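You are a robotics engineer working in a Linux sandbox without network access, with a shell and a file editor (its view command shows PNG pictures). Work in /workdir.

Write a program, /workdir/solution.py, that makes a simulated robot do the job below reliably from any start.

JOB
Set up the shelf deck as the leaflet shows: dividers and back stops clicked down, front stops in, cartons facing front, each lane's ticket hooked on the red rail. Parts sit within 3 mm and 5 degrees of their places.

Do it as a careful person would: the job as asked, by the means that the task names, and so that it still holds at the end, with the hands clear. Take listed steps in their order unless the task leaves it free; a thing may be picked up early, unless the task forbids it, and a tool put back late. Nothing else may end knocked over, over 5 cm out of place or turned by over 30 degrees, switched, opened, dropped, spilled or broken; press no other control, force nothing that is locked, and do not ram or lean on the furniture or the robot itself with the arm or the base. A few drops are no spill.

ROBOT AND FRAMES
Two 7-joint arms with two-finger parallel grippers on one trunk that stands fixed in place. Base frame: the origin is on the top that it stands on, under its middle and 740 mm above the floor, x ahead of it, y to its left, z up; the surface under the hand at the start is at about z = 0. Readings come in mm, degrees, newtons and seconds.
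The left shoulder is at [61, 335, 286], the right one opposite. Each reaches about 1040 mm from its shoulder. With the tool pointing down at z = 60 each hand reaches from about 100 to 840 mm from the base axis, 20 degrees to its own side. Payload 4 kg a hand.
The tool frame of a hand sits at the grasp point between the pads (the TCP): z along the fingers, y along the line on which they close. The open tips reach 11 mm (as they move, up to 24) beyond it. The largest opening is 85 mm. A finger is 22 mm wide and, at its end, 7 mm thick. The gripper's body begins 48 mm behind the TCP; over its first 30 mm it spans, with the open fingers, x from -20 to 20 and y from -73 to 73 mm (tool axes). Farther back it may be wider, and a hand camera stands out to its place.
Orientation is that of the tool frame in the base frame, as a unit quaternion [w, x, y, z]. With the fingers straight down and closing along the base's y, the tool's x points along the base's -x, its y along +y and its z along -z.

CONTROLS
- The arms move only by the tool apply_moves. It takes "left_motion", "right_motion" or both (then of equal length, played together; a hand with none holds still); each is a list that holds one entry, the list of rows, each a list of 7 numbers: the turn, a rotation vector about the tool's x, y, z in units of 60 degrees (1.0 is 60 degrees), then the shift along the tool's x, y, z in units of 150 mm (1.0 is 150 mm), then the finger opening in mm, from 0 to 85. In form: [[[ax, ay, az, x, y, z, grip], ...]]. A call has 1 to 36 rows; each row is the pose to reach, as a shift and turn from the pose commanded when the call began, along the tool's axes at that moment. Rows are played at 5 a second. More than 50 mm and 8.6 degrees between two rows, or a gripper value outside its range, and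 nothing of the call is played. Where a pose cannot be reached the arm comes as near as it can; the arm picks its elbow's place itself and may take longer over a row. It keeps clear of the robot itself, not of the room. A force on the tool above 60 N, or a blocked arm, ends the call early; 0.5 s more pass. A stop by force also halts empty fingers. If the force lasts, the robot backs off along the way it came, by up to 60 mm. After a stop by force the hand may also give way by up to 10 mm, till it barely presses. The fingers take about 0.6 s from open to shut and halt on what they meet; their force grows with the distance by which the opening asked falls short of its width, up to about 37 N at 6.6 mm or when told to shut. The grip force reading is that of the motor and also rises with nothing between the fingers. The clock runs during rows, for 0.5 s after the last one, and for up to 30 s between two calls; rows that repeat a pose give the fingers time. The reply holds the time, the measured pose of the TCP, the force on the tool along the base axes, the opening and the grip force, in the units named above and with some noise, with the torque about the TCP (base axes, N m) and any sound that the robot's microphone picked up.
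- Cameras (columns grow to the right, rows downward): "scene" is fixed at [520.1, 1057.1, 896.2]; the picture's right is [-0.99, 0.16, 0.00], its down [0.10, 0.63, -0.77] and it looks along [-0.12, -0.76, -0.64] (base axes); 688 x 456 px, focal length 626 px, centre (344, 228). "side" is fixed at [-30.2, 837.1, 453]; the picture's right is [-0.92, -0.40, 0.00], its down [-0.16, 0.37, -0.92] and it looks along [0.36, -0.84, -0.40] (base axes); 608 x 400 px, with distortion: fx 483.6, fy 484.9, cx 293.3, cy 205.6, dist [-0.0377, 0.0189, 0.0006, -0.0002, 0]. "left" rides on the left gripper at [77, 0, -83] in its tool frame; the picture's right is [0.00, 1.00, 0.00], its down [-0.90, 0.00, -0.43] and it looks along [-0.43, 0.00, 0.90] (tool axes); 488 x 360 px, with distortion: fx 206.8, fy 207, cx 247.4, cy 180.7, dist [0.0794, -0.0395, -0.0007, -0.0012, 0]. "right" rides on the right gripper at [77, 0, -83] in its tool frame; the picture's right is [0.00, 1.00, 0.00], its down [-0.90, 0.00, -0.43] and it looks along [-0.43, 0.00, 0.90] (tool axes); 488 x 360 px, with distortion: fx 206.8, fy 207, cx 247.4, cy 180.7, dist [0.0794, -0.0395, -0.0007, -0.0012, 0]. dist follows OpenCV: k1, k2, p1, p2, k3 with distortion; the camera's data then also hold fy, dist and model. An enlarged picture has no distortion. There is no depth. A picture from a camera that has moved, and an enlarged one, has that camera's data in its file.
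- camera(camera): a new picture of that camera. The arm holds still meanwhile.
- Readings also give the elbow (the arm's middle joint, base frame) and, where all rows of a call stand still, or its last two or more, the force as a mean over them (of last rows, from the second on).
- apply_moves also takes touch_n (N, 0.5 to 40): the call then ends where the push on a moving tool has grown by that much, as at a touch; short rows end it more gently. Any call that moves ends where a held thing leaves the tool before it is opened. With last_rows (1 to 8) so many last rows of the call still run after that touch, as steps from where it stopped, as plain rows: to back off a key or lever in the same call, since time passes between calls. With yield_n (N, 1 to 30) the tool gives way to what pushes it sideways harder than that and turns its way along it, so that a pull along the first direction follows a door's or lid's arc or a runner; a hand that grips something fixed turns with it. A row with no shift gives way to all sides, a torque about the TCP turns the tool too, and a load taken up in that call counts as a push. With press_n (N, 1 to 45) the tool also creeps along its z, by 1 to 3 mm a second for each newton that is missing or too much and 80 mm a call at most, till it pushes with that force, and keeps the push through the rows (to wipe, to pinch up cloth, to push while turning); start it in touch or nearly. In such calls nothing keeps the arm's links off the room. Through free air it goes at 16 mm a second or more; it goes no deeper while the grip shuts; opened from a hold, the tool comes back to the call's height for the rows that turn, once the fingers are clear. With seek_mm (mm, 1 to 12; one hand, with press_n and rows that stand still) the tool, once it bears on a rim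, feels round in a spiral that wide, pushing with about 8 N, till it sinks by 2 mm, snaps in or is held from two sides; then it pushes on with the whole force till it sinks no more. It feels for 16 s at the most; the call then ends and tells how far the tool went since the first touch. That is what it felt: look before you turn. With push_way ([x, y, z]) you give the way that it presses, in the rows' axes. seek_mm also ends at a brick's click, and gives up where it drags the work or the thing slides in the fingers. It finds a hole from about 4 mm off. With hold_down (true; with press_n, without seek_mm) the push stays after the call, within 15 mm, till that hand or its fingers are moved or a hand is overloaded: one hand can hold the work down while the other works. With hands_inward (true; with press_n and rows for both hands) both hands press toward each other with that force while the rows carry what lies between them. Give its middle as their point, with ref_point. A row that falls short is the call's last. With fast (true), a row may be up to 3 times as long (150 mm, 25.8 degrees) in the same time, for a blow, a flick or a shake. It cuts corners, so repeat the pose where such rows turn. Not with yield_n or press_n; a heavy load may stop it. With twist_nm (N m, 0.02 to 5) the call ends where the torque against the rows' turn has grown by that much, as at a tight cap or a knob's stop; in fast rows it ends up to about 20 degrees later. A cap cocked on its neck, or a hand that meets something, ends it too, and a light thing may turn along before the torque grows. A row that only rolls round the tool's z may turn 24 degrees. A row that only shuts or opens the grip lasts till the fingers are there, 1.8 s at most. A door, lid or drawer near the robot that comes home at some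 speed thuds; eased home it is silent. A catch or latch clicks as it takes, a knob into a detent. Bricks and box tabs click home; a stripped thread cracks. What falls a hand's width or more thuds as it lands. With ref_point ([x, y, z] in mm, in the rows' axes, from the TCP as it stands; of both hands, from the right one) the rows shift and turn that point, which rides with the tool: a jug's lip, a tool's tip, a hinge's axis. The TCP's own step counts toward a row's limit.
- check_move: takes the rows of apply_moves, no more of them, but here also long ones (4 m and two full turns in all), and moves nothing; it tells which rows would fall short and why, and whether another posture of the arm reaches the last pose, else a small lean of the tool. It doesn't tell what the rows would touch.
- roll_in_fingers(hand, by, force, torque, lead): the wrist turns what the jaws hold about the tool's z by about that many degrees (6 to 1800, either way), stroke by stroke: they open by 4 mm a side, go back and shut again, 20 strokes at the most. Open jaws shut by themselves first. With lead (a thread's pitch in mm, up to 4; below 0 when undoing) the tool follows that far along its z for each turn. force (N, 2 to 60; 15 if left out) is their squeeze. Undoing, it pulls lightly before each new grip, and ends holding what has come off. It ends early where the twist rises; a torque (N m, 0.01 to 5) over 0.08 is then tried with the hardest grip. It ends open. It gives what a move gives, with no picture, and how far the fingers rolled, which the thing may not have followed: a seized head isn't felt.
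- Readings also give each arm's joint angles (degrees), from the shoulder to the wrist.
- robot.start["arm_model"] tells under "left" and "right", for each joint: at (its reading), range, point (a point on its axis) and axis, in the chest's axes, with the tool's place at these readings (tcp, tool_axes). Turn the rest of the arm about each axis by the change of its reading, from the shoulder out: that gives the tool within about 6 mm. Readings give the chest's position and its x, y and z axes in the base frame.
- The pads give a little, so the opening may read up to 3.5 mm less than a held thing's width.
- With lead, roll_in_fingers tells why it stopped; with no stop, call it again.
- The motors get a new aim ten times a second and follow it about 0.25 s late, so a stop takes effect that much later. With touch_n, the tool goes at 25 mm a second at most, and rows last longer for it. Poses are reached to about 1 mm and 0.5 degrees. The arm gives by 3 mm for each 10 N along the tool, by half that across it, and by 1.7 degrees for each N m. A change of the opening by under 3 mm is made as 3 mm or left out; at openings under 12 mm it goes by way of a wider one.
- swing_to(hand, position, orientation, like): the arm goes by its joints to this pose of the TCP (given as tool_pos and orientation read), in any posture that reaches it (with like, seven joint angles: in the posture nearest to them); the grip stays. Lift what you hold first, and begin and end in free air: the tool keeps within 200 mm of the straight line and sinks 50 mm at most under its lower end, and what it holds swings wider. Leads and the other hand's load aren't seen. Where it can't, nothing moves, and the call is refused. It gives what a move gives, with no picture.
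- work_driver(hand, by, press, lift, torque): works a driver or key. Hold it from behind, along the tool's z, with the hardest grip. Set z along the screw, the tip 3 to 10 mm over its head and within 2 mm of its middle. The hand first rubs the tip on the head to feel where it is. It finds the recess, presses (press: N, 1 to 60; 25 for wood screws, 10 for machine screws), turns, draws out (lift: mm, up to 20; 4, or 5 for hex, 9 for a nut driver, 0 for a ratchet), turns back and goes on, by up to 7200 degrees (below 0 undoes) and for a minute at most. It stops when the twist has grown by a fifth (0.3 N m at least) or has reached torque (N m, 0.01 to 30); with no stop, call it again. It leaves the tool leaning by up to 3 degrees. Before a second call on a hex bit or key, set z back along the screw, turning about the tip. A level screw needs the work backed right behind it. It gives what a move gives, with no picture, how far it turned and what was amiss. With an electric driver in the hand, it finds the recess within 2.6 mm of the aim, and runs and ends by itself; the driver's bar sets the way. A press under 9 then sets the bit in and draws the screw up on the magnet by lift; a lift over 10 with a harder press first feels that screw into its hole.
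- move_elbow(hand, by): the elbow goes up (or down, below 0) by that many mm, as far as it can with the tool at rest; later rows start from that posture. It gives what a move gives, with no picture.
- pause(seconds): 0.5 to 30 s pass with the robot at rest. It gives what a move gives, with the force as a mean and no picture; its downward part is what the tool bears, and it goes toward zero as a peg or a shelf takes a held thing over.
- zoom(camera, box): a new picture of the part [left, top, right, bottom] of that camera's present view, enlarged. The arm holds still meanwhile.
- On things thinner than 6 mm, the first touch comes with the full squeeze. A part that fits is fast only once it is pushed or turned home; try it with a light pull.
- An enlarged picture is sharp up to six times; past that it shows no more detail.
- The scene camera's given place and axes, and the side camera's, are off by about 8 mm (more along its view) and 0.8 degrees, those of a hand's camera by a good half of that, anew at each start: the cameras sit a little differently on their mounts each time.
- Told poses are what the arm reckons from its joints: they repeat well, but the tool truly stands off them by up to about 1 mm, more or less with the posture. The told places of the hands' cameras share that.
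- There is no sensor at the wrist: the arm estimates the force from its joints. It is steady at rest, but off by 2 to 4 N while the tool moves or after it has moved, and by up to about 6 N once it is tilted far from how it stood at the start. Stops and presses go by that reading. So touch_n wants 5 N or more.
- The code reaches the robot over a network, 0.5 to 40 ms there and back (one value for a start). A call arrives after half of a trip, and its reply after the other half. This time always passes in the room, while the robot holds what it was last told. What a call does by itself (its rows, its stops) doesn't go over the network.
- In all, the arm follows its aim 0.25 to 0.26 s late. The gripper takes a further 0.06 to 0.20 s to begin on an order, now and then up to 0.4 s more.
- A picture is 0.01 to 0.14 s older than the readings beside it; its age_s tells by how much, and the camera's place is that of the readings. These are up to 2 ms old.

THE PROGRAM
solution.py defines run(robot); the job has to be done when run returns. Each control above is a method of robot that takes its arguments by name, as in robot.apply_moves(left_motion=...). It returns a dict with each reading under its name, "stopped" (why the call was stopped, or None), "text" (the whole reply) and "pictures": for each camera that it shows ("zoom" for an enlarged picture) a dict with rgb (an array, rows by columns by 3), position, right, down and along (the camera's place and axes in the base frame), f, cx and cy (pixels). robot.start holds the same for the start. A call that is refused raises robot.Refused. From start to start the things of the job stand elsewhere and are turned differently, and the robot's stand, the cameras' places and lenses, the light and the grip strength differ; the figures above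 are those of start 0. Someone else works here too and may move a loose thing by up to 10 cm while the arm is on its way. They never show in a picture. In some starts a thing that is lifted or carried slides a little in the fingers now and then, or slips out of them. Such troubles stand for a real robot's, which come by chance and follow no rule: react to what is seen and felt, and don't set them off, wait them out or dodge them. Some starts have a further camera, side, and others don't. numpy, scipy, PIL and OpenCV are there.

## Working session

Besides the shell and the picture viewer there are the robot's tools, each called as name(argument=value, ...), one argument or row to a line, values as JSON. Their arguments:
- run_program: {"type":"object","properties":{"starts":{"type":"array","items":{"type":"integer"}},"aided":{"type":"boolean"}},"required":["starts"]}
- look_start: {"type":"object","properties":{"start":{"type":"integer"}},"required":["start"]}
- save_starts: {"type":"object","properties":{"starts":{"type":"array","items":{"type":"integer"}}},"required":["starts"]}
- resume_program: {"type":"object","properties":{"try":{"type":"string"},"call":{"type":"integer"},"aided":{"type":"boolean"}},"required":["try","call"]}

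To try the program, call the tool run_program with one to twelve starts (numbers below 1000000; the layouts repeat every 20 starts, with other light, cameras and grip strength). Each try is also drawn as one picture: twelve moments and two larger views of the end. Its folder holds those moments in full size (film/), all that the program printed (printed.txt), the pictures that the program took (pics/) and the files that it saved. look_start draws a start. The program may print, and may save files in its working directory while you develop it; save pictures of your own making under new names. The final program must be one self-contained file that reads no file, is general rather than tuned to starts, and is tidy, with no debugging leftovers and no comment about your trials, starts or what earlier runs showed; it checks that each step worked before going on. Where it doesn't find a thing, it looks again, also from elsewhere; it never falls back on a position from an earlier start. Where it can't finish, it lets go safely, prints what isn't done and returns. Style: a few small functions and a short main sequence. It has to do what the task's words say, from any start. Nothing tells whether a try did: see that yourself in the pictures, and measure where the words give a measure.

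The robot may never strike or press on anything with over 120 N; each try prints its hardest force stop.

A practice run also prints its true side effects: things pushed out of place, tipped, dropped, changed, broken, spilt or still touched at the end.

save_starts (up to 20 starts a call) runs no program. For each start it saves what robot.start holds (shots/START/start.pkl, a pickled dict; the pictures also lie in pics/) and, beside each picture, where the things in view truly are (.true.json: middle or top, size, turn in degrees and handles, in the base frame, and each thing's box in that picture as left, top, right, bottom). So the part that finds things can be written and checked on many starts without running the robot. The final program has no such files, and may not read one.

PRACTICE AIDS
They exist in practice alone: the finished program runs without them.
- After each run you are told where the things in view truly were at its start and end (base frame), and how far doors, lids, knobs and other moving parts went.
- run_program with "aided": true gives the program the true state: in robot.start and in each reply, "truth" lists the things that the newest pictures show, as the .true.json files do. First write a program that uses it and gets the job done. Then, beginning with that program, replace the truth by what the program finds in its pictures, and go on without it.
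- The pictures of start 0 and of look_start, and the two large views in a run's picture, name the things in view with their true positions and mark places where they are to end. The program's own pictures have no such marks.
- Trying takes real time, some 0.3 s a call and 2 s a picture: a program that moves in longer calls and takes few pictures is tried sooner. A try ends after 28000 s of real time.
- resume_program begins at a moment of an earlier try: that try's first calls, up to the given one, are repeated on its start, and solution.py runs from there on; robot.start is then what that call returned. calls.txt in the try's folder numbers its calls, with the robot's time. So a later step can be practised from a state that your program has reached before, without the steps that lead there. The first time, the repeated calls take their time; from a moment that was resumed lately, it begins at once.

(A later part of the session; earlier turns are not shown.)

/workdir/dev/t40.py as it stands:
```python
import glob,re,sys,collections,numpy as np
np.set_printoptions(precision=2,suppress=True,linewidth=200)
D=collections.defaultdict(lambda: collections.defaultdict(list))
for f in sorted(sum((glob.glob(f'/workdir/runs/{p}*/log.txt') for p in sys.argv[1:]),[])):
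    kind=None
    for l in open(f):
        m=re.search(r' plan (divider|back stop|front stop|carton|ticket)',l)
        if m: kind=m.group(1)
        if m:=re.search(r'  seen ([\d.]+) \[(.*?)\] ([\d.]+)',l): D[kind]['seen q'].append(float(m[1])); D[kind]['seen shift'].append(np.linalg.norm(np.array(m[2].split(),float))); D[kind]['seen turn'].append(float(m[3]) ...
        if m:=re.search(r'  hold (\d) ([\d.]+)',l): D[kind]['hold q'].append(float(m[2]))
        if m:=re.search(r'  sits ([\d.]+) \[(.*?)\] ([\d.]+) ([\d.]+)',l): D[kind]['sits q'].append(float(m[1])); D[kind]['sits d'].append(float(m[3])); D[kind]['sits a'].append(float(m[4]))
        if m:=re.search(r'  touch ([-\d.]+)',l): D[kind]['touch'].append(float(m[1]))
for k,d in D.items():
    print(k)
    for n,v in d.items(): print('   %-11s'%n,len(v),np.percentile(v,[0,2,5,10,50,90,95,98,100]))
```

run_program(
  starts=[40,42,43,44,45,46,50,51,52,54,57,59],
)

```text
start 40: the program ran to its end; ended at 985 s after 704 calls; force stops 0; side effects: none; picture: runs/027_start40/film.png
truly, at the start (base frame, mm): front stop middle [304.0, -169.0, 28.0], turned -76.0 degrees; serum carton middle [538.0, -181.0, 50.0], turned -91.0 degrees; serum carton middle [613.0, -150.0, 50.0], turned -68.0 degrees; price ticket middle [199.0, -210.0, 39.0], turned -103.0 degrees; front stop middle [323.0, -245.0, 28.0], turned -76.0 degrees; serum carton middle [430.0, -123.0, 50.0], turned -97.0 degrees; serum carton middle [561.0, -275.0, 50.0], turned -96.0 degrees; price ticket middle [181.0, -286.0, 39.0], turned -103.0 degrees; front stop middle [342.0, -320.0, 28.0], turned -76.0 degrees; serum carton middle [414.0, -251.0, 50.0], turned -73.0 degrees; serum carton middle [498.0, -48.0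, 50.0], turned -72.0 degrees; price ticket middle [217.0, -134.0, 39.0], turned -103.0 degrees; lane divider middle [230.0, 238.0, 29.0], turned -106.0 degrees; lane divider middle [223.0, 304.0, 29.0], turned -94.0 degrees; lane divider middle [310.0, 345.0, 29.0], turned -90.0 degrees; lane divider middle [267.0, 406.0, 29.0], turned -107.0 degrees
truly, at the end (base frame, mm): front stop middle [291.0, 134.0, 45.0], turned -89.0 degrees; serum carton middle [347.0, 135.0, 84.0], turned -90.0 degrees; serum carton middle [310.0, 134.0, 84.0], turned -90.0 degrees; price ticket middle [269.0, 134.0, 43.0], turned -90.0 degrees; front stop middle [291.0, 6.0, 45.0], turned 90.0 degrees; serum carton middle [346.0, 69.0, 84.0], turned -90.0 degrees; serum carton middle [311.0, 70.0, 84.0], turned -90.0 degrees; price ticket middle [269.0, 71.0, 43.0], turned -90.0 degrees; front stop middle [291.0, 71.0, 45.0], turned 90.0 degrees; serum carton middle [347.0, 6.0, 84.0], turned -90.0 degrees; serum carton middle [310.0, 7.0, 84.0], turned -91.0 degrees; price ticket middle [269.0, 6.0, 43.0], turned -90.0 degrees; lane divider middle [353.0, 38.0, 63.0], turned -90.0 degrees; lane divider middle [353.0, -26.0, 63.0], turned -90.0 degrees; lane divider middle [353.0, 166.0, 63.0], turned -90.0 degrees; lane divider middle [353.0, 102.0, 63.0], turned -90.0 degrees

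start 42: the program ran to its end; ended at 1114 s after 798 calls; force stops 0; side effects: none; picture: runs/027_start42/film.png
truly, at the start (base frame, mm): front stop middle [292.0, -139.0, 28.0], turned -82.0 degrees; serum carton middle [380.0, -343.0, 50.0], turned -80.0 degrees; serum carton middle [598.0, -152.0, 50.0], turned -119.0 degrees; price ticket middle [175.0, -136.0, 39.0], turned -101.0 degrees; front stop middle [303.0, -217.0, 28.0], turned -82.0 degrees; serum carton middle [403.0, -123.0, 50.0], turned -103.0 degrees; serum carton middle [586.0, -256.0, 50.0], turned -82.0 degrees; price ticket middle [159.0, -212.0, 39.0], turned -101.0 degrees; front stop middle [313.0, -294.0, 28.0], turned -82.0 degrees; serum carton middle [501.0, -212.0, 50.0], turned -66.0 degrees; serum carton middle [516.0, -64.0, 50.0], turned -95.0 degrees; price ticket middle [190.0, -60.0, 39.0], turned -101.0 degrees; lane divider middle [222.0, 251.0, 29.0], turned -82.0 degrees; lane divider middle [284.0, 302.0, 29.0], turned -89.0 degrees; lane divider middle [281.0, 352.0, 29.0], turned -80.0 degrees; lane divider middle [306.0, 435.0, 29.0], turned -99.0 degrees
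truly, at the end (base frame, mm): front stop middle [291.0, 136.0, 45.0], turned -90.0 degrees; serum carton middle [312.0, 136.0, 84.0], turned -91.0 degrees; serum carton middle [346.0, 135.0, 84.0], turned -90.0 degrees; price ticket middle [269.0, 136.0, 43.0], turned -90.0 degrees; front stop middle [290.0, 71.0, 45.0], turned 90.0 degrees; serum carton middle [346.0, 71.0, 84.0], turned -90.0 degrees; serum carton middle [309.0, 71.0, 84.0], turned -90.0 degrees; price ticket middle [268.0, 72.0, 43.0], turned -90.0 degrees; front stop middle [290.0, 7.0, 45.0], turned 90.0 degrees; serum carton middle [346.0, 7.0, 84.0], turned -90.0 degrees; serum carton middle [310.0, 7.0, 84.0], turned -90.0 degrees; price ticket middle [268.0, 8.0, 43.0], turned -91.0 degrees; lane divider middle [352.0, -25.0, 63.0], turned -90.0 degrees; lane divider middle [353.0, 103.0, 63.0], turned -90.0 degrees; lane divider middle [353.0, 39.0, 63.0], turned -90.0 degrees; lane divider middle [353.0, 167.0, 63.0], turned -90.0 degrees

start 43: the program ran to its end; ended at 918 s after 699 calls; force stops 0; side effects: none; picture: runs/027_start43/film.png
truly, at the start (base frame, mm): front stop middle [229.0, -129.0, 28.0], turned -105.0 degrees; serum carton middle [362.0, -313.0, 50.0], turned -59.0 degrees; serum carton middle [552.0, -134.0, 50.0], turned -99.0 degrees; price ticket middle [105.0, -125.0, 39.0], turned -84.0 degrees; front stop middle [208.0, -205.0, 28.0], turned -105.0 degrees; serum carton middle [315.0, -116.0, 50.0], turned -102.0 degrees; serum carton middle [531.0, -266.0, 50.0], turned -129.0 degrees; price ticket middle [113.0, -202.0, 39.0], turned -84.0 degrees; front stop middle [188.0, -280.0, 28.0], turned -105.0 degrees;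 serum carton middle [320.0, -196.0, 50.0], turned -120.0 degrees; serum carton middle [394.0, -123.0, 50.0], turned -116.0 degrees; price ticket middle [96.0, -47.0, 39.0], turned -84.0 degrees; lane divider middle [254.0, 213.0, 29.0], turned -91.0 degrees; lane divider middle [173.0, 258.0, 29.0], turned -93.0 degrees; lane divider middle [246.0, 323.0, 29.0], turned -81.0 degrees; lane divider middle [252.0, 403.0, 29.0], turned -98.0 degrees
truly, at the end (base frame, mm): front stop middle [241.0, 134.0, 45.0], turned -90.0 degrees; serum carton middle [263.0, 134.0, 84.0], turned -90.0 degrees; serum carton middle [297.0, 134.0, 84.0], turned -90.0 degrees; price ticket middle [219.0, 134.0, 43.0], turned -90.0 degrees; front stop middle [241.0, 70.0, 45.0], turned -90.0 degrees; serum carton middle [297.0, 70.0, 84.0], turned -90.0 degrees; serum carton middle [261.0, 71.0, 84.0], turned -87.0 degrees; price ticket middle [219.0, 70.0, 43.0], turned -90.0 degrees; front stop middle [241.0, 6.0, 45.0], turned -90.0 degrees; serum carton middle [261.0, 7.0, 84.0], turned -90.0 degrees; serum carton middle [297.0, 7.0, 84.0], turned -90.0 degrees; price ticket middle [219.0, 6.0, 43.0], turned -90.0 degrees; lane divider middle [303.0, 166.0, 63.0], turned -90.0 degrees; lane divider middle [303.0, -26.0, 63.0], turned -90.0 degrees; lane divider middle [303.0, 38.0, 63.0], turned -90.0 degrees; lane divider middle [303.0, 102.0, 63.0], turned -90.0 degrees

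start 44: the program ran to its end; ended at 1070 s after 773 calls; force stops 0; side effects: none; picture: runs/027_start44/film.png
truly, at the start (base frame, mm): front stop middle [318.0, -139.0, 28.0], turned -80.0 degrees; serum carton middle [413.0, -283.0, 50.0], turned -83.0 degrees; serum carton middle [552.0, -223.0, 50.0], turned -112.0 degrees; price ticket middle [197.0, -196.0, 39.0], turned -104.0 degrees; front stop middle [331.0, -216.0, 28.0], turned -80.0 degrees; serum carton middle [422.0, -121.0, 50.0], turned -90.0 degrees; serum carton middle [470.0, -252.0, 50.0], turned -92.0 degrees; price ticket middle [178.0, -271.0, 39.0], turned -104.0 degrees; front stop middle [345.0, -293.0, 28.0], turned -80.0 degrees; serum carton middle [410.0, -205.0, 50.0], turned -86.0 degrees; serum carton middle [486.0, -80.0, 50.0], turned -93.0 degrees; price ticket middle [216.0, -120.0, 39.0], turned -104.0 degrees; lane divider middle [271.0, 239.0, 29.0], turned -96.0 degrees; lane divider middle [250.0, 293.0, 29.0], turned -96.0 degrees; lane divider middle [316.0, 348.0, 29.0], turned -96.0 degrees; lane divider middle [290.0, 443.0, 29.0], turned -75.0 degrees
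truly, at the end (base frame, mm): front stop middle [291.0, 134.0, 45.0], turned -90.0 degrees; serum carton middle [311.0, 136.0, 84.0], turned -90.0 degrees; serum carton middle [346.0, 134.0, 84.0], turned -90.0 degrees; price ticket middle [269.0, 135.0, 43.0], turned -90.0 degrees; front stop middle [291.0, 70.0, 45.0], turned 90.0 degrees; serum carton middle [347.0, 70.0, 84.0], turned -89.0 degrees; serum carton middle [313.0, 71.0, 84.0], turned -89.0 degrees; price ticket middle [268.0, 71.0, 43.0], turned -90.0 degrees; front stop middle [291.0, 6.0, 45.0], turned 90.0 degrees; serum carton middle [311.0, 6.0, 84.0], turned -90.0 degrees; serum carton middle [348.0, 7.0, 84.0], turned -90.0 degrees; price ticket middle [268.0, 6.0, 43.0], turned -90.0 degrees; lane divider middle [353.0, 102.0, 63.0], turned -90.0 degrees; lane divider middle [353.0, 38.0, 63.0], turned -90.0 degrees; lane divider middle [353.0, 166.0, 63.0], turned -90.0 degrees; lane divider middle [353.0, -26.0, 63.0], turned -90.0 degrees

start 45: the program ran to its end; ended at 1392 s after 1027 calls; force stops 0; side effects: none; picture: runs/027_start45/film.png
truly, at the start (base frame, mm): front stop middle [330.0, -177.0, 28.0], turned -97.0 degrees; serum carton middle [396.0, -342.0, 50.0], turned -95.0 degrees; serum carton middle [586.0, -186.0, 50.0], turned -66.0 degrees; price ticket middle [178.0, -130.0, 39.0], turned -70.0 degrees; front stop middle [320.0, -255.0, 28.0], turned -97.0 degrees; serum carton middle [424.0, -105.0, 50.0], turned -67.0 degrees; serum carton middle [472.0, -249.0, 50.0], turned -118.0 degrees; price ticket middle [205.0, -203.0, 39.0], turned -70.0 degrees; front stop middle [311.0, -332.0, 28.0], turned -97.0 degrees; serum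 carton middle [396.0, -211.0, 50.0], turned -81.0 degrees; serum carton middle [493.0, -37.0, 50.0], turned -94.0 degrees; price ticket middle [151.0, -57.0, 39.0], turned -70.0 degrees; lane divider middle [233.0, 235.0, 29.0], turned -104.0 degrees; lane divider middle [272.0, 306.0, 29.0], turned -89.0 degrees; lane divider middle [330.0, 347.0, 29.0], turned -90.0 degrees; lane divider middle [196.0, 386.0, 29.0], turned -89.0 degrees
truly, at the end (base frame, mm): front stop middle [289.0, 8.0, 45.0], turned -90.0 degrees; serum carton middle [309.0, 136.0, 84.0], turned -90.0 degrees; serum carton middle [345.0, 136.0, 84.0], turned -90.0 degrees; price ticket middle [267.0, 137.0, 43.0], turned -90.0 degrees; front stop middle [288.0, 137.0, 45.0], turned -90.0 degrees; serum carton middle [309.0, 73.0, 84.0], turned -90.0 degrees; serum carton middle [346.0, 73.0, 84.0], turned -90.0 degrees; price ticket middle [267.0, 73.0, 43.0], turned -90.0 degrees; front stop middle [289.0, 72.0, 45.0], turned -90.0 degrees; serum carton middle [308.0, 8.0, 84.0], turned -91.0 degrees; serum carton middle [344.0, 9.0, 84.0], turned -91.0 degrees; price ticket middle [266.0, 9.0, 43.0], turned -90.0 degrees; lane divider middle [351.0, 40.0, 63.0], turned -90.0 degrees; lane divider middle [351.0, 104.0, 63.0], turned -90.0 degrees; lane divider middle [351.0, 168.0, 63.0], turned -90.0 degrees; lane divider middle [351.0, -24.0, 63.0], turned -90.0 degrees

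start 46: the program ran to its end; ended at 1030 s after 773 calls; force stops 0; side effects: none; picture: runs/027_start46/film.png
truly, at the start (base frame, mm): front stop middle [332.0, -26.0, 28.0], turned -91.0 degrees; serum carton middle [403.0, -199.0, 50.0], turned -125.0 degrees; serum carton middle [483.0, -116.0, 50.0], turned -87.0 degrees; price ticket middle [148.0, -75.0, 39.0], turned -61.0 degrees; front stop middle [330.0, -104.0, 28.0], turned -91.0 degrees; serum carton middle [483.0, 100.0, 50.0], turned -87.0 degrees; serum carton middle [561.0, -209.0, 50.0], turned -94.0 degrees; price ticket middle [186.0, -144.0, 39.0], turned -61.0 degrees; front stop middle [329.0, -182.0, 28.0], turned -91.0 degrees; serum carton middle [398.0, -13.0, 50.0], turned -114.0 degrees; serum carton middle [488.0, -25.0, 50.0], turned -104.0 degrees; price ticket middle [111.0, -7.0, 39.0], turned -61.0 degrees; lane divider middle [295.0, 325.0, 29.0], turned -89.0 degrees; lane divider middle [340.0, 363.0, 29.0], turned -90.0 degrees; lane divider middle [322.0, 432.0, 29.0], turned -91.0 degrees; lane divider middle [289.0, 512.0, 29.0], turned -113.0 degrees
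truly, at the end (base frame, mm): front stop middle [291.0, 106.0, 45.0], turned -90.0 degrees; serum carton middle [311.0, 233.0, 84.0], turned -90.0 degrees; serum carton middle [346.0, 234.0, 84.0], turned -90.0 degrees; price ticket middle [269.0, 234.0, 43.0], turned -89.0 degrees; front stop middle [291.0, 233.0, 45.0], turned -90.0 degrees; serum carton middle [347.0, 170.0, 84.0], turned -90.0 degrees; serum carton middle [312.0, 169.0, 84.0], turned -91.0 degrees; price ticket middle [269.0, 170.0, 43.0], turned -90.0 degrees; serum carton middle [346.0, 106.0, 84.0], turned -90.0 degrees; serum carton middle [311.0, 106.0, 84.0], turned -91.0 degrees; price ticket middle [269.0, 106.0, 43.0], turned -90.0 degrees; lane divider middle [353.0, 74.0, 63.0], turned -90.0 degrees; lane divider middle [353.0, 138.0, 63.0], turned -90.0 degrees; lane divider middle [353.0, 266.0, 63.0], turned -90.0 degrees; lane divider middle [353.0, 202.0, 63.0], turned -90.0 degrees; back stop middle [386.0, 170.0, 71.0], turned -90.0 degrees

start 50: the program ran to its end; ended at 1086 s after 780 calls; force stops 0; side effects: none; picture: runs/027_start50/film.png
truly, at the start (base frame, mm): front stop middle [316.0, -137.0, 28.0], turned -80.0 degrees; serum carton middle [405.0, -314.0, 50.0], turned -96.0 degrees; serum carton middle [495.0, -206.0, 50.0], turned -100.0 degrees; price ticket middle [187.0, -224.0, 39.0], turned -71.0 degrees; front stop middle [329.0, -214.0, 28.0], turned -80.0 degrees; serum carton middle [411.0, -121.0, 50.0], turned -106.0 degrees; serum carton middle [531.0, -302.0, 50.0], turned -93.0 degrees; price ticket middle [212.0, -298.0, 39.0], turned -71.0 degrees; front stop middle [342.0, -291.0, 28.0], turned -80.0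 degrees; serum carton middle [417.0, -207.0, 50.0], turned -102.0 degrees; serum carton middle [489.0, -5.0, 50.0], turned -99.0 degrees; price ticket middle [162.0, -150.0, 39.0], turned -71.0 degrees; lane divider middle [223.0, 222.0, 29.0], turned -101.0 degrees; lane divider middle [244.0, 284.0, 29.0], turned -93.0 degrees; lane divider middle [333.0, 326.0, 29.0], turned -90.0 degrees; lane divider middle [317.0, 434.0, 29.0], turned -64.0 degrees
truly, at the end (base frame, mm): front stop middle [291.0, 134.0, 45.0], turned -90.0 degrees; serum carton middle [310.0, 134.0, 84.0], turned -90.0 degrees; serum carton middle [346.0, 134.0, 84.0], turned -90.0 degrees; price ticket middle [269.0, 135.0, 43.0], turned -90.0 degrees; front stop middle [291.0, 70.0, 45.0], turned 90.0 degrees; serum carton middle [347.0, 71.0, 84.0], turned -90.0 degrees; serum carton middle [311.0, 72.0, 84.0], turned -91.0 degrees; price ticket middle [269.0, 71.0, 43.0], turned -91.0 degrees; front stop middle [291.0, 7.0, 45.0], turned -90.0 degrees; serum carton middle [311.0, 6.0, 84.0], turned -90.0 degrees; serum carton middle [346.0, 6.0, 84.0], turned -90.0 degrees; price ticket middle [269.0, 6.0, 43.0], turned -90.0 degrees; lane divider middle [353.0, 38.0, 63.0], turned -90.0 degrees; lane divider middle [353.0, -26.0, 63.0], turned -90.0 degrees; lane divider middle [353.0, 166.0, 63.0], turned -90.0 degrees; lane divider middle [353.0, 102.0, 63.0], turned -90.0 degrees

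start 51: the program ran to its end; ended at 1073 s after 771 calls; force stops 0; side effects: none; picture: runs/027_start51/film.png
truly, at the start (base frame, mm): front stop middle [263.0, -110.0, 28.0], turned -91.0 degrees; serum carton middle [366.0, -246.0, 50.0], turned -91.0 degrees; serum carton middle [491.0, -166.0, 50.0], turned -100.0 degrees; price ticket middle [182.0, -170.0, 39.0], turned -94.0 degrees; front stop middle [261.0, -188.0, 28.0], turned -91.0 degrees; serum carton middle [333.0, -61.0, 50.0], turned -112.0 degrees; serum carton middle [483.0, -265.0, 50.0], turned -94.0 degrees; price ticket middle [176.0, -248.0, 39.0], turned -94.0 degrees; front stop middle [260.0, -266.0, 28.0], turned -91.0 degrees; serum carton middle [348.0, -162.0, 50.0], turned -100.0 degrees; serum carton middle [407.0, -63.0, 50.0], turned -107.0 degrees; price ticket middle [188.0, -92.0, 39.0], turned -94.0 degrees; lane divider middle [212.0, 304.0, 29.0], turned -86.0 degrees; lane divider middle [266.0, 354.0, 29.0], turned -96.0 degrees; lane divider middle [260.0, 395.0, 29.0], turned -90.0 degrees; lane divider middle [197.0, 472.0, 29.0], turned -115.0 degrees
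truly, at the end (base frame, mm): front stop middle [241.0, 184.0, 45.0], turned -90.0 degrees; serum carton middle [261.0, 184.0, 84.0], turned -90.0 degrees; serum carton middle [297.0, 184.0, 84.0], turned -90.0 degrees; price ticket middle [218.0, 183.0, 43.0], turned -90.0 degrees; front stop middle [241.0, 120.0, 45.0], turned -90.0 degrees; serum carton middle [296.0, 121.0, 84.0], turned -90.0 degrees; serum carton middle [260.0, 121.0, 84.0], turned -90.0 degrees; price ticket middle [219.0, 121.0, 43.0], turned -90.0 degrees; front stop middle [240.0, 56.0, 45.0], turned -90.0 degrees; serum carton middle [261.0, 57.0, 84.0], turned -90.0 degrees; serum carton middle [297.0, 56.0, 84.0], turned -90.0 degrees; price ticket middle [218.0, 56.0, 43.0], turned -90.0 degrees; lane divider middle [303.0, 88.0, 63.0], turned -90.0 degrees; lane divider middle [303.0, 216.0, 63.0], turned -90.0 degrees; lane divider middle [303.0, 152.0, 63.0], turned -90.0 degrees; lane divider middle [303.0, 24.0, 63.0], turned -90.0 degrees

start 52: the program ran to its end; ended at 1218 s after 876 calls; force stops 0; side effects: none; picture: runs/027_start52/film.png
truly, at the start (base frame, mm): front stop middle [334.0, -102.0, 28.0], turned -101.0 degrees; serum carton middle [417.0, -321.0, 50.0], turned -79.0 degrees; serum carton middle [561.0, -202.0, 50.0], turned -123.0 degrees; price ticket middle [180.0, -189.0, 39.0], turned -113.0 degrees; front stop middle [319.0, -178.0, 28.0], turned -101.0 degrees; serum carton middle [410.0, -98.0, 50.0], turned -71.0 degrees; serum carton middle [475.0, -277.0, 50.0], turned -94.0 degrees; price ticket middle [149.0, -261.0, 39.0], turned -113.0 degrees; front stop middle [304.0, -255.0, 28.0], turned -101.0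 degrees; serum carton middle [416.0, -187.0, 50.0], turned -70.0 degrees; serum carton middle [489.0, -87.0, 50.0], turned -62.0 degrees; price ticket middle [211.0, -118.0, 39.0], turned -113.0 degrees; lane divider middle [304.0, 234.0, 29.0], turned -78.0 degrees; lane divider middle [314.0, 307.0, 29.0], turned -92.0 degrees; lane divider middle [287.0, 355.0, 29.0], turned -96.0 degrees; lane divider middle [318.0, 424.0, 29.0], turned -93.0 degrees
truly, at the end (base frame, mm): front stop middle [291.0, 5.0, 45.0], turned -90.0 degrees; serum carton middle [311.0, 134.0, 84.0], turned -90.0 degrees; serum carton middle [346.0, 134.0, 84.0], turned -90.0 degrees; price ticket middle [268.0, 134.0, 43.0], turned -90.0 degrees; front stop middle [291.0, 134.0, 45.0], turned -90.0 degrees; serum carton middle [347.0, 69.0, 84.0], turned -90.0 degrees; serum carton middle [311.0, 69.0, 84.0], turned -90.0 degrees; price ticket middle [269.0, 69.0, 43.0], turned -90.0 degrees; front stop middle [291.0, 70.0, 45.0], turned -90.0 degrees; serum carton middle [312.0, 7.0, 84.0], turned -90.0 degrees; serum carton middle [347.0, 7.0, 84.0], turned -90.0 degrees; price ticket middle [269.0, 6.0, 43.0], turned -90.0 degrees; lane divider middle [353.0, 102.0, 63.0], turned -90.0 degrees; lane divider middle [353.0, 38.0, 63.0], turned -90.0 degrees; lane divider middle [353.0, -26.0, 63.0], turned -90.0 degrees; lane divider middle [353.0, 166.0, 63.0], turned -90.0 degrees

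start 54: the program ran to its end; ended at 1072 s after 772 calls; force stops 0; side effects: none; picture: runs/027_start54/film.png
truly, at the start (base frame, mm): front stop middle [201.0, -33.0, 28.0], turned -87.0 degrees; serum carton middle [369.0, -193.0, 50.0], turned -88.0 degrees; serum carton middle [493.0, 1.0, 50.0], turned -93.0 degrees; price ticket middle [113.0, -95.0, 39.0], turned -86.0 degrees; front stop middle [204.0, -111.0, 28.0], turned -87.0 degrees; serum carton middle [290.0, -6.0, 50.0], turned -106.0 degrees; serum carton middle [521.0, -156.0, 50.0], turned -91.0 degrees; price ticket middle [118.0, -173.0, 39.0], turned -86.0 degrees; front stop middle [208.0, -189.0, 28.0], turned -87.0 degrees; serum carton middle [274.0, -85.0, 50.0], turned -77.0 degrees; serum carton middle [350.0, -91.0, 50.0], turned -67.0 degrees; price ticket middle [107.0, -18.0, 39.0], turned -86.0 degrees; lane divider middle [241.0, 336.0, 29.0], turned -84.0 degrees; lane divider middle [283.0, 401.0, 29.0], turned -83.0 degrees; lane divider middle [252.0, 450.0, 29.0], turned -89.0 degrees; lane divider middle [229.0, 532.0, 29.0], turned -84.0 degrees
truly, at the end (base frame, mm): front stop middle [241.0, 234.0, 45.0], turned -90.0 degrees; serum carton middle [261.0, 235.0, 84.0], turned -90.0 degrees; serum carton middle [297.0, 235.0, 84.0], turned -90.0 degrees; price ticket middle [218.0, 234.0, 43.0], turned -90.0 degrees; front stop middle [241.0, 106.0, 45.0], turned -90.0 degrees; serum carton middle [297.0, 170.0, 84.0], turned -90.0 degrees; serum carton middle [261.0, 170.0, 84.0], turned -90.0 degrees; price ticket middle [219.0, 171.0, 43.0], turned -90.0 degrees; front stop middle [241.0, 170.0, 45.0], turned -90.0 degrees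; serum carton middle [261.0, 106.0, 84.0], turned -90.0 degrees; serum carton middle [296.0, 105.0, 84.0], turned -90.0 degrees; price ticket middle [218.0, 106.0, 43.0], turned -90.0 degrees; lane divider middle [303.0, 74.0, 63.0], turned -90.0 degrees; lane divider middle [303.0, 202.0, 63.0], turned -90.0 degrees; lane divider middle [303.0, 138.0, 63.0], turned -90.0 degrees; lane divider middle [303.0, 266.0, 63.0], turned -90.0 degrees

start 57: the program ran to its end; ended at 1137 s after 854 calls; force stops 0; side effects: none; picture: runs/027_start57/film.png
truly, at the start (base frame, mm): front stop middle [295.0, -151.0, 28.0], turned -96.0 degrees; serum carton middle [406.0, -329.0, 50.0], turned -78.0 degrees; serum carton middle [554.0, -177.0, 50.0], turned -91.0 degrees; price ticket middle [153.0, -145.0, 39.0], turned -119.0 degrees; front stop middle [287.0, -229.0, 28.0], turned -96.0 degrees; serum carton middle [401.0, -116.0, 50.0], turned -119.0 degrees; serum carton middle [495.0, -313.0, 50.0], turned -84.0 degrees; price ticket middle [116.0, -214.0, 39.0], turned -119.0 degrees; front stop middle [278.0, -306.0, 28.0], turned -96.0 degrees; serum carton middle [419.0, -247.0, 50.0], turned -104.0 degrees; serum carton middle [479.0, -140.0, 50.0], turned -56.0 degrees; price ticket middle [190.0, -77.0, 39.0], turned -119.0 degrees; lane divider middle [343.0, 253.0, 29.0], turned -96.0 degrees; lane divider middle [296.0, 307.0, 29.0], turned -89.0 degrees; lane divider middle [293.0, 349.0, 29.0], turned -86.0 degrees; lane divider middle [273.0, 402.0, 29.0], turned -85.0 degrees
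truly, at the end (base frame, mm): front stop middle [289.0, 133.0, 45.0], turned -90.0 degrees; serum carton middle [309.0, 134.0, 84.0], turned -90.0 degrees; serum carton middle [345.0, 134.0, 84.0], turned -89.0 degrees; price ticket middle [267.0, 132.0, 43.0], turned -89.0 degrees; front stop middle [290.0, 69.0, 45.0], turned -89.0 degrees; serum carton middle [346.0, 70.0, 84.0], turned -90.0 degrees; serum carton middle [309.0, 71.0, 84.0], turned -89.0 degrees; price ticket middle [268.0, 69.0, 43.0], turned -90.0 degrees; front stop middle [290.0, 5.0, 45.0], turned -90.0 degrees; serum carton middle [310.0, 4.0, 84.0], turned -89.0 degrees; serum carton middle [346.0, 6.0, 84.0], turned -89.0 degrees; price ticket middle [268.0, 4.0, 43.0], turned -89.0 degrees; lane divider middle [351.0, 166.0, 63.0], turned -89.0 degrees; lane divider middle [352.0, 102.0, 63.0], turned -89.0 degrees; lane divider middle [352.0, 38.0, 63.0], turned -90.0 degrees; lane divider middle [353.0, -26.0, 63.0], turned -90.0 degrees

start 59: the program ran to its end; ended at 923 s after 680 calls; force stops 0; side effects: none; picture: runs/027_start59/film.png
truly, at the start (base frame, mm): front stop middle [295.0, -105.0, 28.0], turned -88.0 degrees; serum carton middle [433.0, -292.0, 50.0], turned -90.0 degrees; serum carton middle [490.0, -195.0, 50.0], turned -117.0 degrees; price ticket middle [225.0, -230.0, 39.0], turned -92.0 degrees; front stop middle [298.0, -183.0, 28.0], turned -88.0 degrees; serum carton middle [498.0, -26.0, 50.0], turned -99.0 degrees; serum carton middle [559.0, -277.0, 50.0], turned -101.0 degrees; price ticket middle [222.0, -308.0, 39.0], turned -92.0 degrees; front stop middle [301.0, -261.0, 28.0], turned -88.0 degrees; serum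 carton middle [412.0, -194.0, 50.0], turned -71.0 degrees; serum carton middle [482.0, -114.0, 50.0], turned -98.0 degrees; price ticket middle [228.0, -152.0, 39.0], turned -92.0 degrees; lane divider middle [306.0, 218.0, 29.0], turned -93.0 degrees; lane divider middle [245.0, 291.0, 29.0], turned -88.0 degrees; lane divider middle [283.0, 357.0, 29.0], turned -86.0 degrees; lane divider middle [334.0, 421.0, 29.0], turned -67.0 degrees
truly, at the end (base frame, mm): front stop middle [291.0, 134.0, 45.0], turned -90.0 degrees; serum carton middle [347.0, 135.0, 84.0], turned -90.0 degrees; serum carton middle [311.0, 134.0, 84.0], turned -90.0 degrees; price ticket middle [269.0, 134.0, 43.0], turned -90.0 degrees; front stop middle [291.0, 70.0, 45.0], turned -90.0 degrees; serum carton middle [347.0, 70.0, 84.0], turned -90.0 degrees; serum carton middle [311.0, 72.0, 84.0], turned -89.0 degrees; price ticket middle [268.0, 70.0, 43.0], turned -90.0 degrees; front stop middle [291.0, 6.0, 45.0], turned 90.0 degrees; serum carton middle [347.0, 6.0, 84.0], turned -90.0 degrees; serum carton middle [311.0, 5.0, 84.0], turned -90.0 degrees; price ticket middle [269.0, 6.0, 43.0], turned -90.0 degrees; lane divider middle [353.0, -26.0, 63.0], turned -90.0 degrees; lane divider middle [353.0, 38.0, 63.0], turned -90.0 degrees; lane divider middle [353.0, 102.0, 63.0], turned -90.0 degrees; lane divider middle [353.0, 166.0, 63.0], turned -90.0 degrees
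```

```bash
cd /workdir; python3 dev/ev.py 027 | cut -c1-220 | head -150
```

```text
== 027_start40 inspect 1.2 1.3 0.6 1.2 0.9 1.0 0.6 0.9 0.6
== 027_start42 inspect 1.6 0.8 1.3 0.7 1.0 0.6 2.2 1.5 0.8 1.5 0.6 0.9 0.6 1.3 1.2 1.6
  back stop: c226:L0 empty MISS c293:found(413,256,0 p0 r0) L0 ok
  back stop: c331:L0 seek NOTIN L12 ok
  ticket pink: c743:L8 OFF L8 ok
== 027_start43 inspect 1.7 0.9 1.4 0.6 0.8 0.8 0.7 0.6 0.6
== 027_start44 inspect 1.1 1.8 1.5 0.8 0.5 1.1 1.5 1.5 1.2
  back stop: c243:L0 empty MISS c319:found(583,311,0 p0 r0) L0 seek ok
== 027_start45 inspect 0.2 0.1 1.0 0.8 0.8 0.9 1.0 1.4 0.9
  back stop: c272:L1 seek deck(-2,2,-0.0) ok
  front stop: c336:R3 NOGET L8 SLIP(310,-330,174) c438:found(315,-332,50 p-6 r-180) R27H NOWAY R25H NOWAY R30H ok
  front stop: ASIDE-carton L4 BLOCKED c591:found(383,312,0 p0 r0) R1 ok
  carton blue: c651:L0 SLIP(493,-37,222) c723:found(496,-36,0 p0 r0) L0 ok
== 027_start46 inspect 0.5 0.4 1.0 0.6 0.4 0.6 1.1 1.0 0.5
  front stop: ASIDE-carton L2 BLOCKED c425:found(383,410,0 p0 r0) L1 ok
== 027_start50 inspect 0.5 1.2 1.6 0.9 0.3 0.6 1.4 0.8 0.6
  divider: c86:L0 SLIP(334,326,180) c148:found(342,323,0 p0 r0) L0 ok
== 027_start51 inspect 0.6 0.4 1.4 0.6 0.6 0.8 0.9 0.8 1.0
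  ticket pink: c629:R17 NOGET R29 ok
== 027_start52 inspect 0.5 0.6 0.9 0.6 1.1 1.0 0.4 1.0 0.8
  ticket green: ASIDE-ticket L35H BLOCKED c747:found(442,-239,4 p90 r90) R19 MISS c806:found(442,-239,4 p90 r90) R27 ok
== 027_start54 inspect 0.6 0.8 0.3 0.5 0.8 0.4 0.4 0.7 0.9
  ticket green: c614:R15 NOWAY R27 NOWAY ASIDE-ticket L15 BLOCKED c714:found(440,-71,4 p90 r-179) R12 ok
== 027_start57 inspect 0.2 0.7 1.3 0.7 0.4 1.7 1.5 1.1 0.8
  ticket green: c599:L7 NOGET R11 NOWAY L12 NOWAY R23 NOWAY L23 NOGET L28 NOWAY L32 NOWAY L44 NOWAY ASIDE-ticket L41 BLOCKED c755:found(218,308,4 p90 r-0) R32H ok
== 027_start59 inspect 1.0 0.4 1.6 1.1 0.6 1.0 0.6 0.9 0.9
```

```bash
cd /workdir; python3 dev/t40.py 027 | cut -c1-200 | head -60; cat runs/027_start*/printed.txt | head
```

```text
divider
   seen q      49 [0.59 0.6  0.61 0.62 0.7  0.78 0.79 0.8  0.81]
   seen shift  49 [0.18 0.23 0.31 0.37 0.92 1.91 2.09 2.12 2.44]
   seen turn   49 [0.03 0.03 0.04 0.05 0.18 0.65 1.17 1.45 1.6 ]
   hold q      48 [0.58 0.6  0.61 0.62 0.66 0.69 0.71 0.71 0.72]
   touch       48 [0.93 1.16 1.18 1.22 1.55 1.91 1.98 1.99 2.09]
   sits q      48 [0.61 0.61 0.62 0.63 0.68 0.71 0.72 0.73 0.73]
   sits d      48 [0.12 0.13 0.16 0.21 0.36 0.56 0.58 0.65 0.68]
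   sits a      48 [0.05 0.07 0.11 0.12 0.23 0.33 0.36 0.42 0.5 ]
back stop
   seen q      38 [0.93 0.93 0.95 0.95 0.98 1.   1.   1.   1.  ]
   seen shift  38 [0.05 0.27 0.35 0.41 0.84 1.72 1.89 2.08 2.28]
   seen turn   38 [0.03 0.06 0.1  0.13 0.42 1.1  1.23 1.36 1.57]
   hold q      41 [0.77 0.79 0.83 0.85 0.93 0.97 0.98 0.98 0.98]
   touch       37 [0.43 0.62 0.85 0.93 1.42 3.62 5.76 6.96 8.4 ]
   sits q      36 [0.84 0.9  0.93 0.94 0.97 0.99 0.99 1.   1.  ]
   sits d      36 [0.09 0.1  0.16 0.18 0.32 0.58 0.66 0.69 0.75]
   sits a      36 [0.1  0.16 0.19 0.26 0.37 0.56 0.59 0.69 0.89]
front stop
   seen q      37 [0.63 0.67 0.7  0.72 0.84 0.91 0.94 0.95 0.95]
   seen shift  37 [0.11 0.13 0.18 0.32 0.86 1.67 1.81 1.86 1.89]
   seen turn   37 [0.01 0.02 0.02 0.06 0.25 0.64 0.7  1.06 1.74]
   hold q      37 [0.73 0.73 0.74 0.75 0.81 0.9  0.9  0.92 0.94]
   touch       36 [-0.72 -0.69 -0.67 -0.53  0.46 11.45 11.95 12.25 12.6 ]
   sits q      36 [0.67 0.69 0.71 0.72 0.77 0.83 0.83 0.84 0.85]
   sits d      36 [0.12 0.15 0.21 0.32 0.55 0.93 1.02 1.2  1.38]
   sits a      36 [0.04 0.05 0.06 0.07 0.2  0.49 0.55 0.85 1.27]
carton
   seen q      75 [0.83 0.84 0.88 0.88 0.96 0.99 1.   1.   1.  ]
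   seen shift  75 [0.1  0.11 0.13 0.24 0.64 1.48 1.59 1.71 2.39]
   seen turn   75 [0.04 0.05 0.07 0.07 0.24 0.75 0.81 0.87 0.94]
   hold q      74 [0.72 0.74 0.76 0.78 0.87 0.93 0.94 0.94 0.95]
   touch       72 [-2.31 -2.06 -1.91 -1.31 -0.05  0.62  0.78  0.98  1.71]
   sits q      72 [0.74 0.81 0.82 0.84 0.94 0.99 0.99 1.   1.  ]
   sits d      72 [0.24 0.35 0.37 0.43 0.8  1.43 1.51 1.58 1.86]
   sits a      72 [0.08 0.13 0.17 0.24 0.49 0.82 1.12 1.41 2.15]
ticket
   seen q      41 [0.62 0.66 0.74 0.85 0.96 1.   1.   1.   1.  ]
   seen shift  41 [0.14 0.19 0.23 0.31 0.97 1.95 2.82 3.09 4.08]
   seen turn   41 [0.01 0.03 0.03 0.04 0.22 0.61 1.04 1.87 2.45]
   hold q      42 [0.74 0.76 0.77 0.79 0.94 0.98 0.98 0.99 1.  ]
   touch       37 [-1.61 -1.42 -1.19 -0.95 -0.02  0.91  1.08  1.13  1.15]
   sits q      152 [0.65 0.71 0.73 0.74 0.86 0.95 0.97 0.99 1.  ]
   sits d      152 [0.11 0.22 0.29 0.37 0.77 1.4  1.54 1.68 2.22]
   sits a      152 [0.06 0.12 0.14 0.19 0.51 0.87 0.98 1.06 2.43]
```

View /workdir/runs/027_start46/film.png

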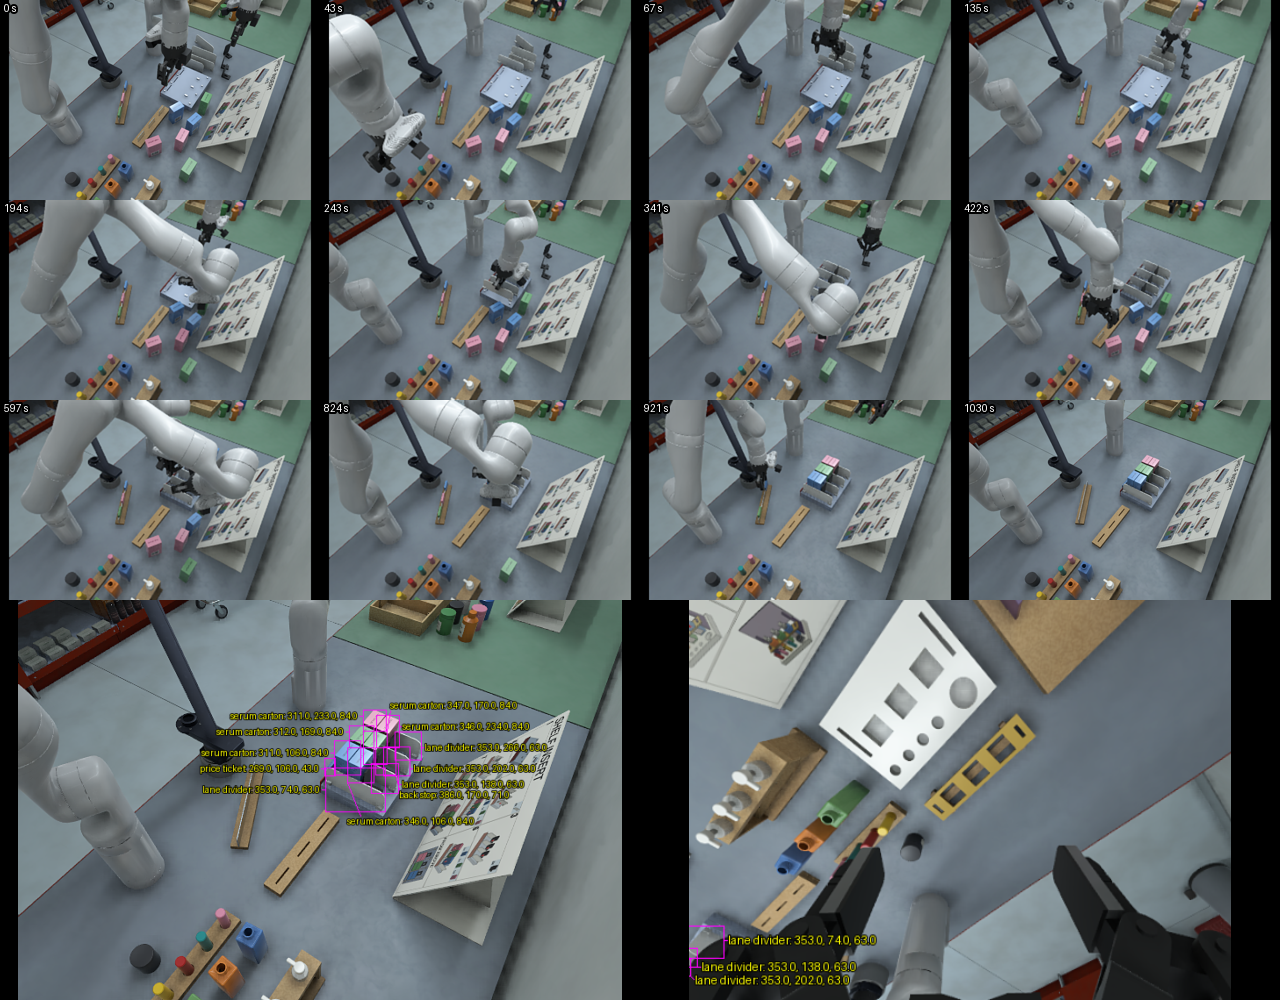

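```bash
cd /workdir; ls runs/027_start46 | grep -v '^s[0-9]' | grep -v state | head -30; ls runs/027_start46/film
```

```text
calls.txt
film
film.png
log.txt
pics
printed.txt
search396.pkl
search425.pkl
solution.py
00_0s.png
01_43s.png
02_67s.png
03_135s.png
04_194s.png
05_243s.png
06_341s.png
07_422s.png
08_597s.png
09_824s.png
10_921s.png
11_1030s.png
```

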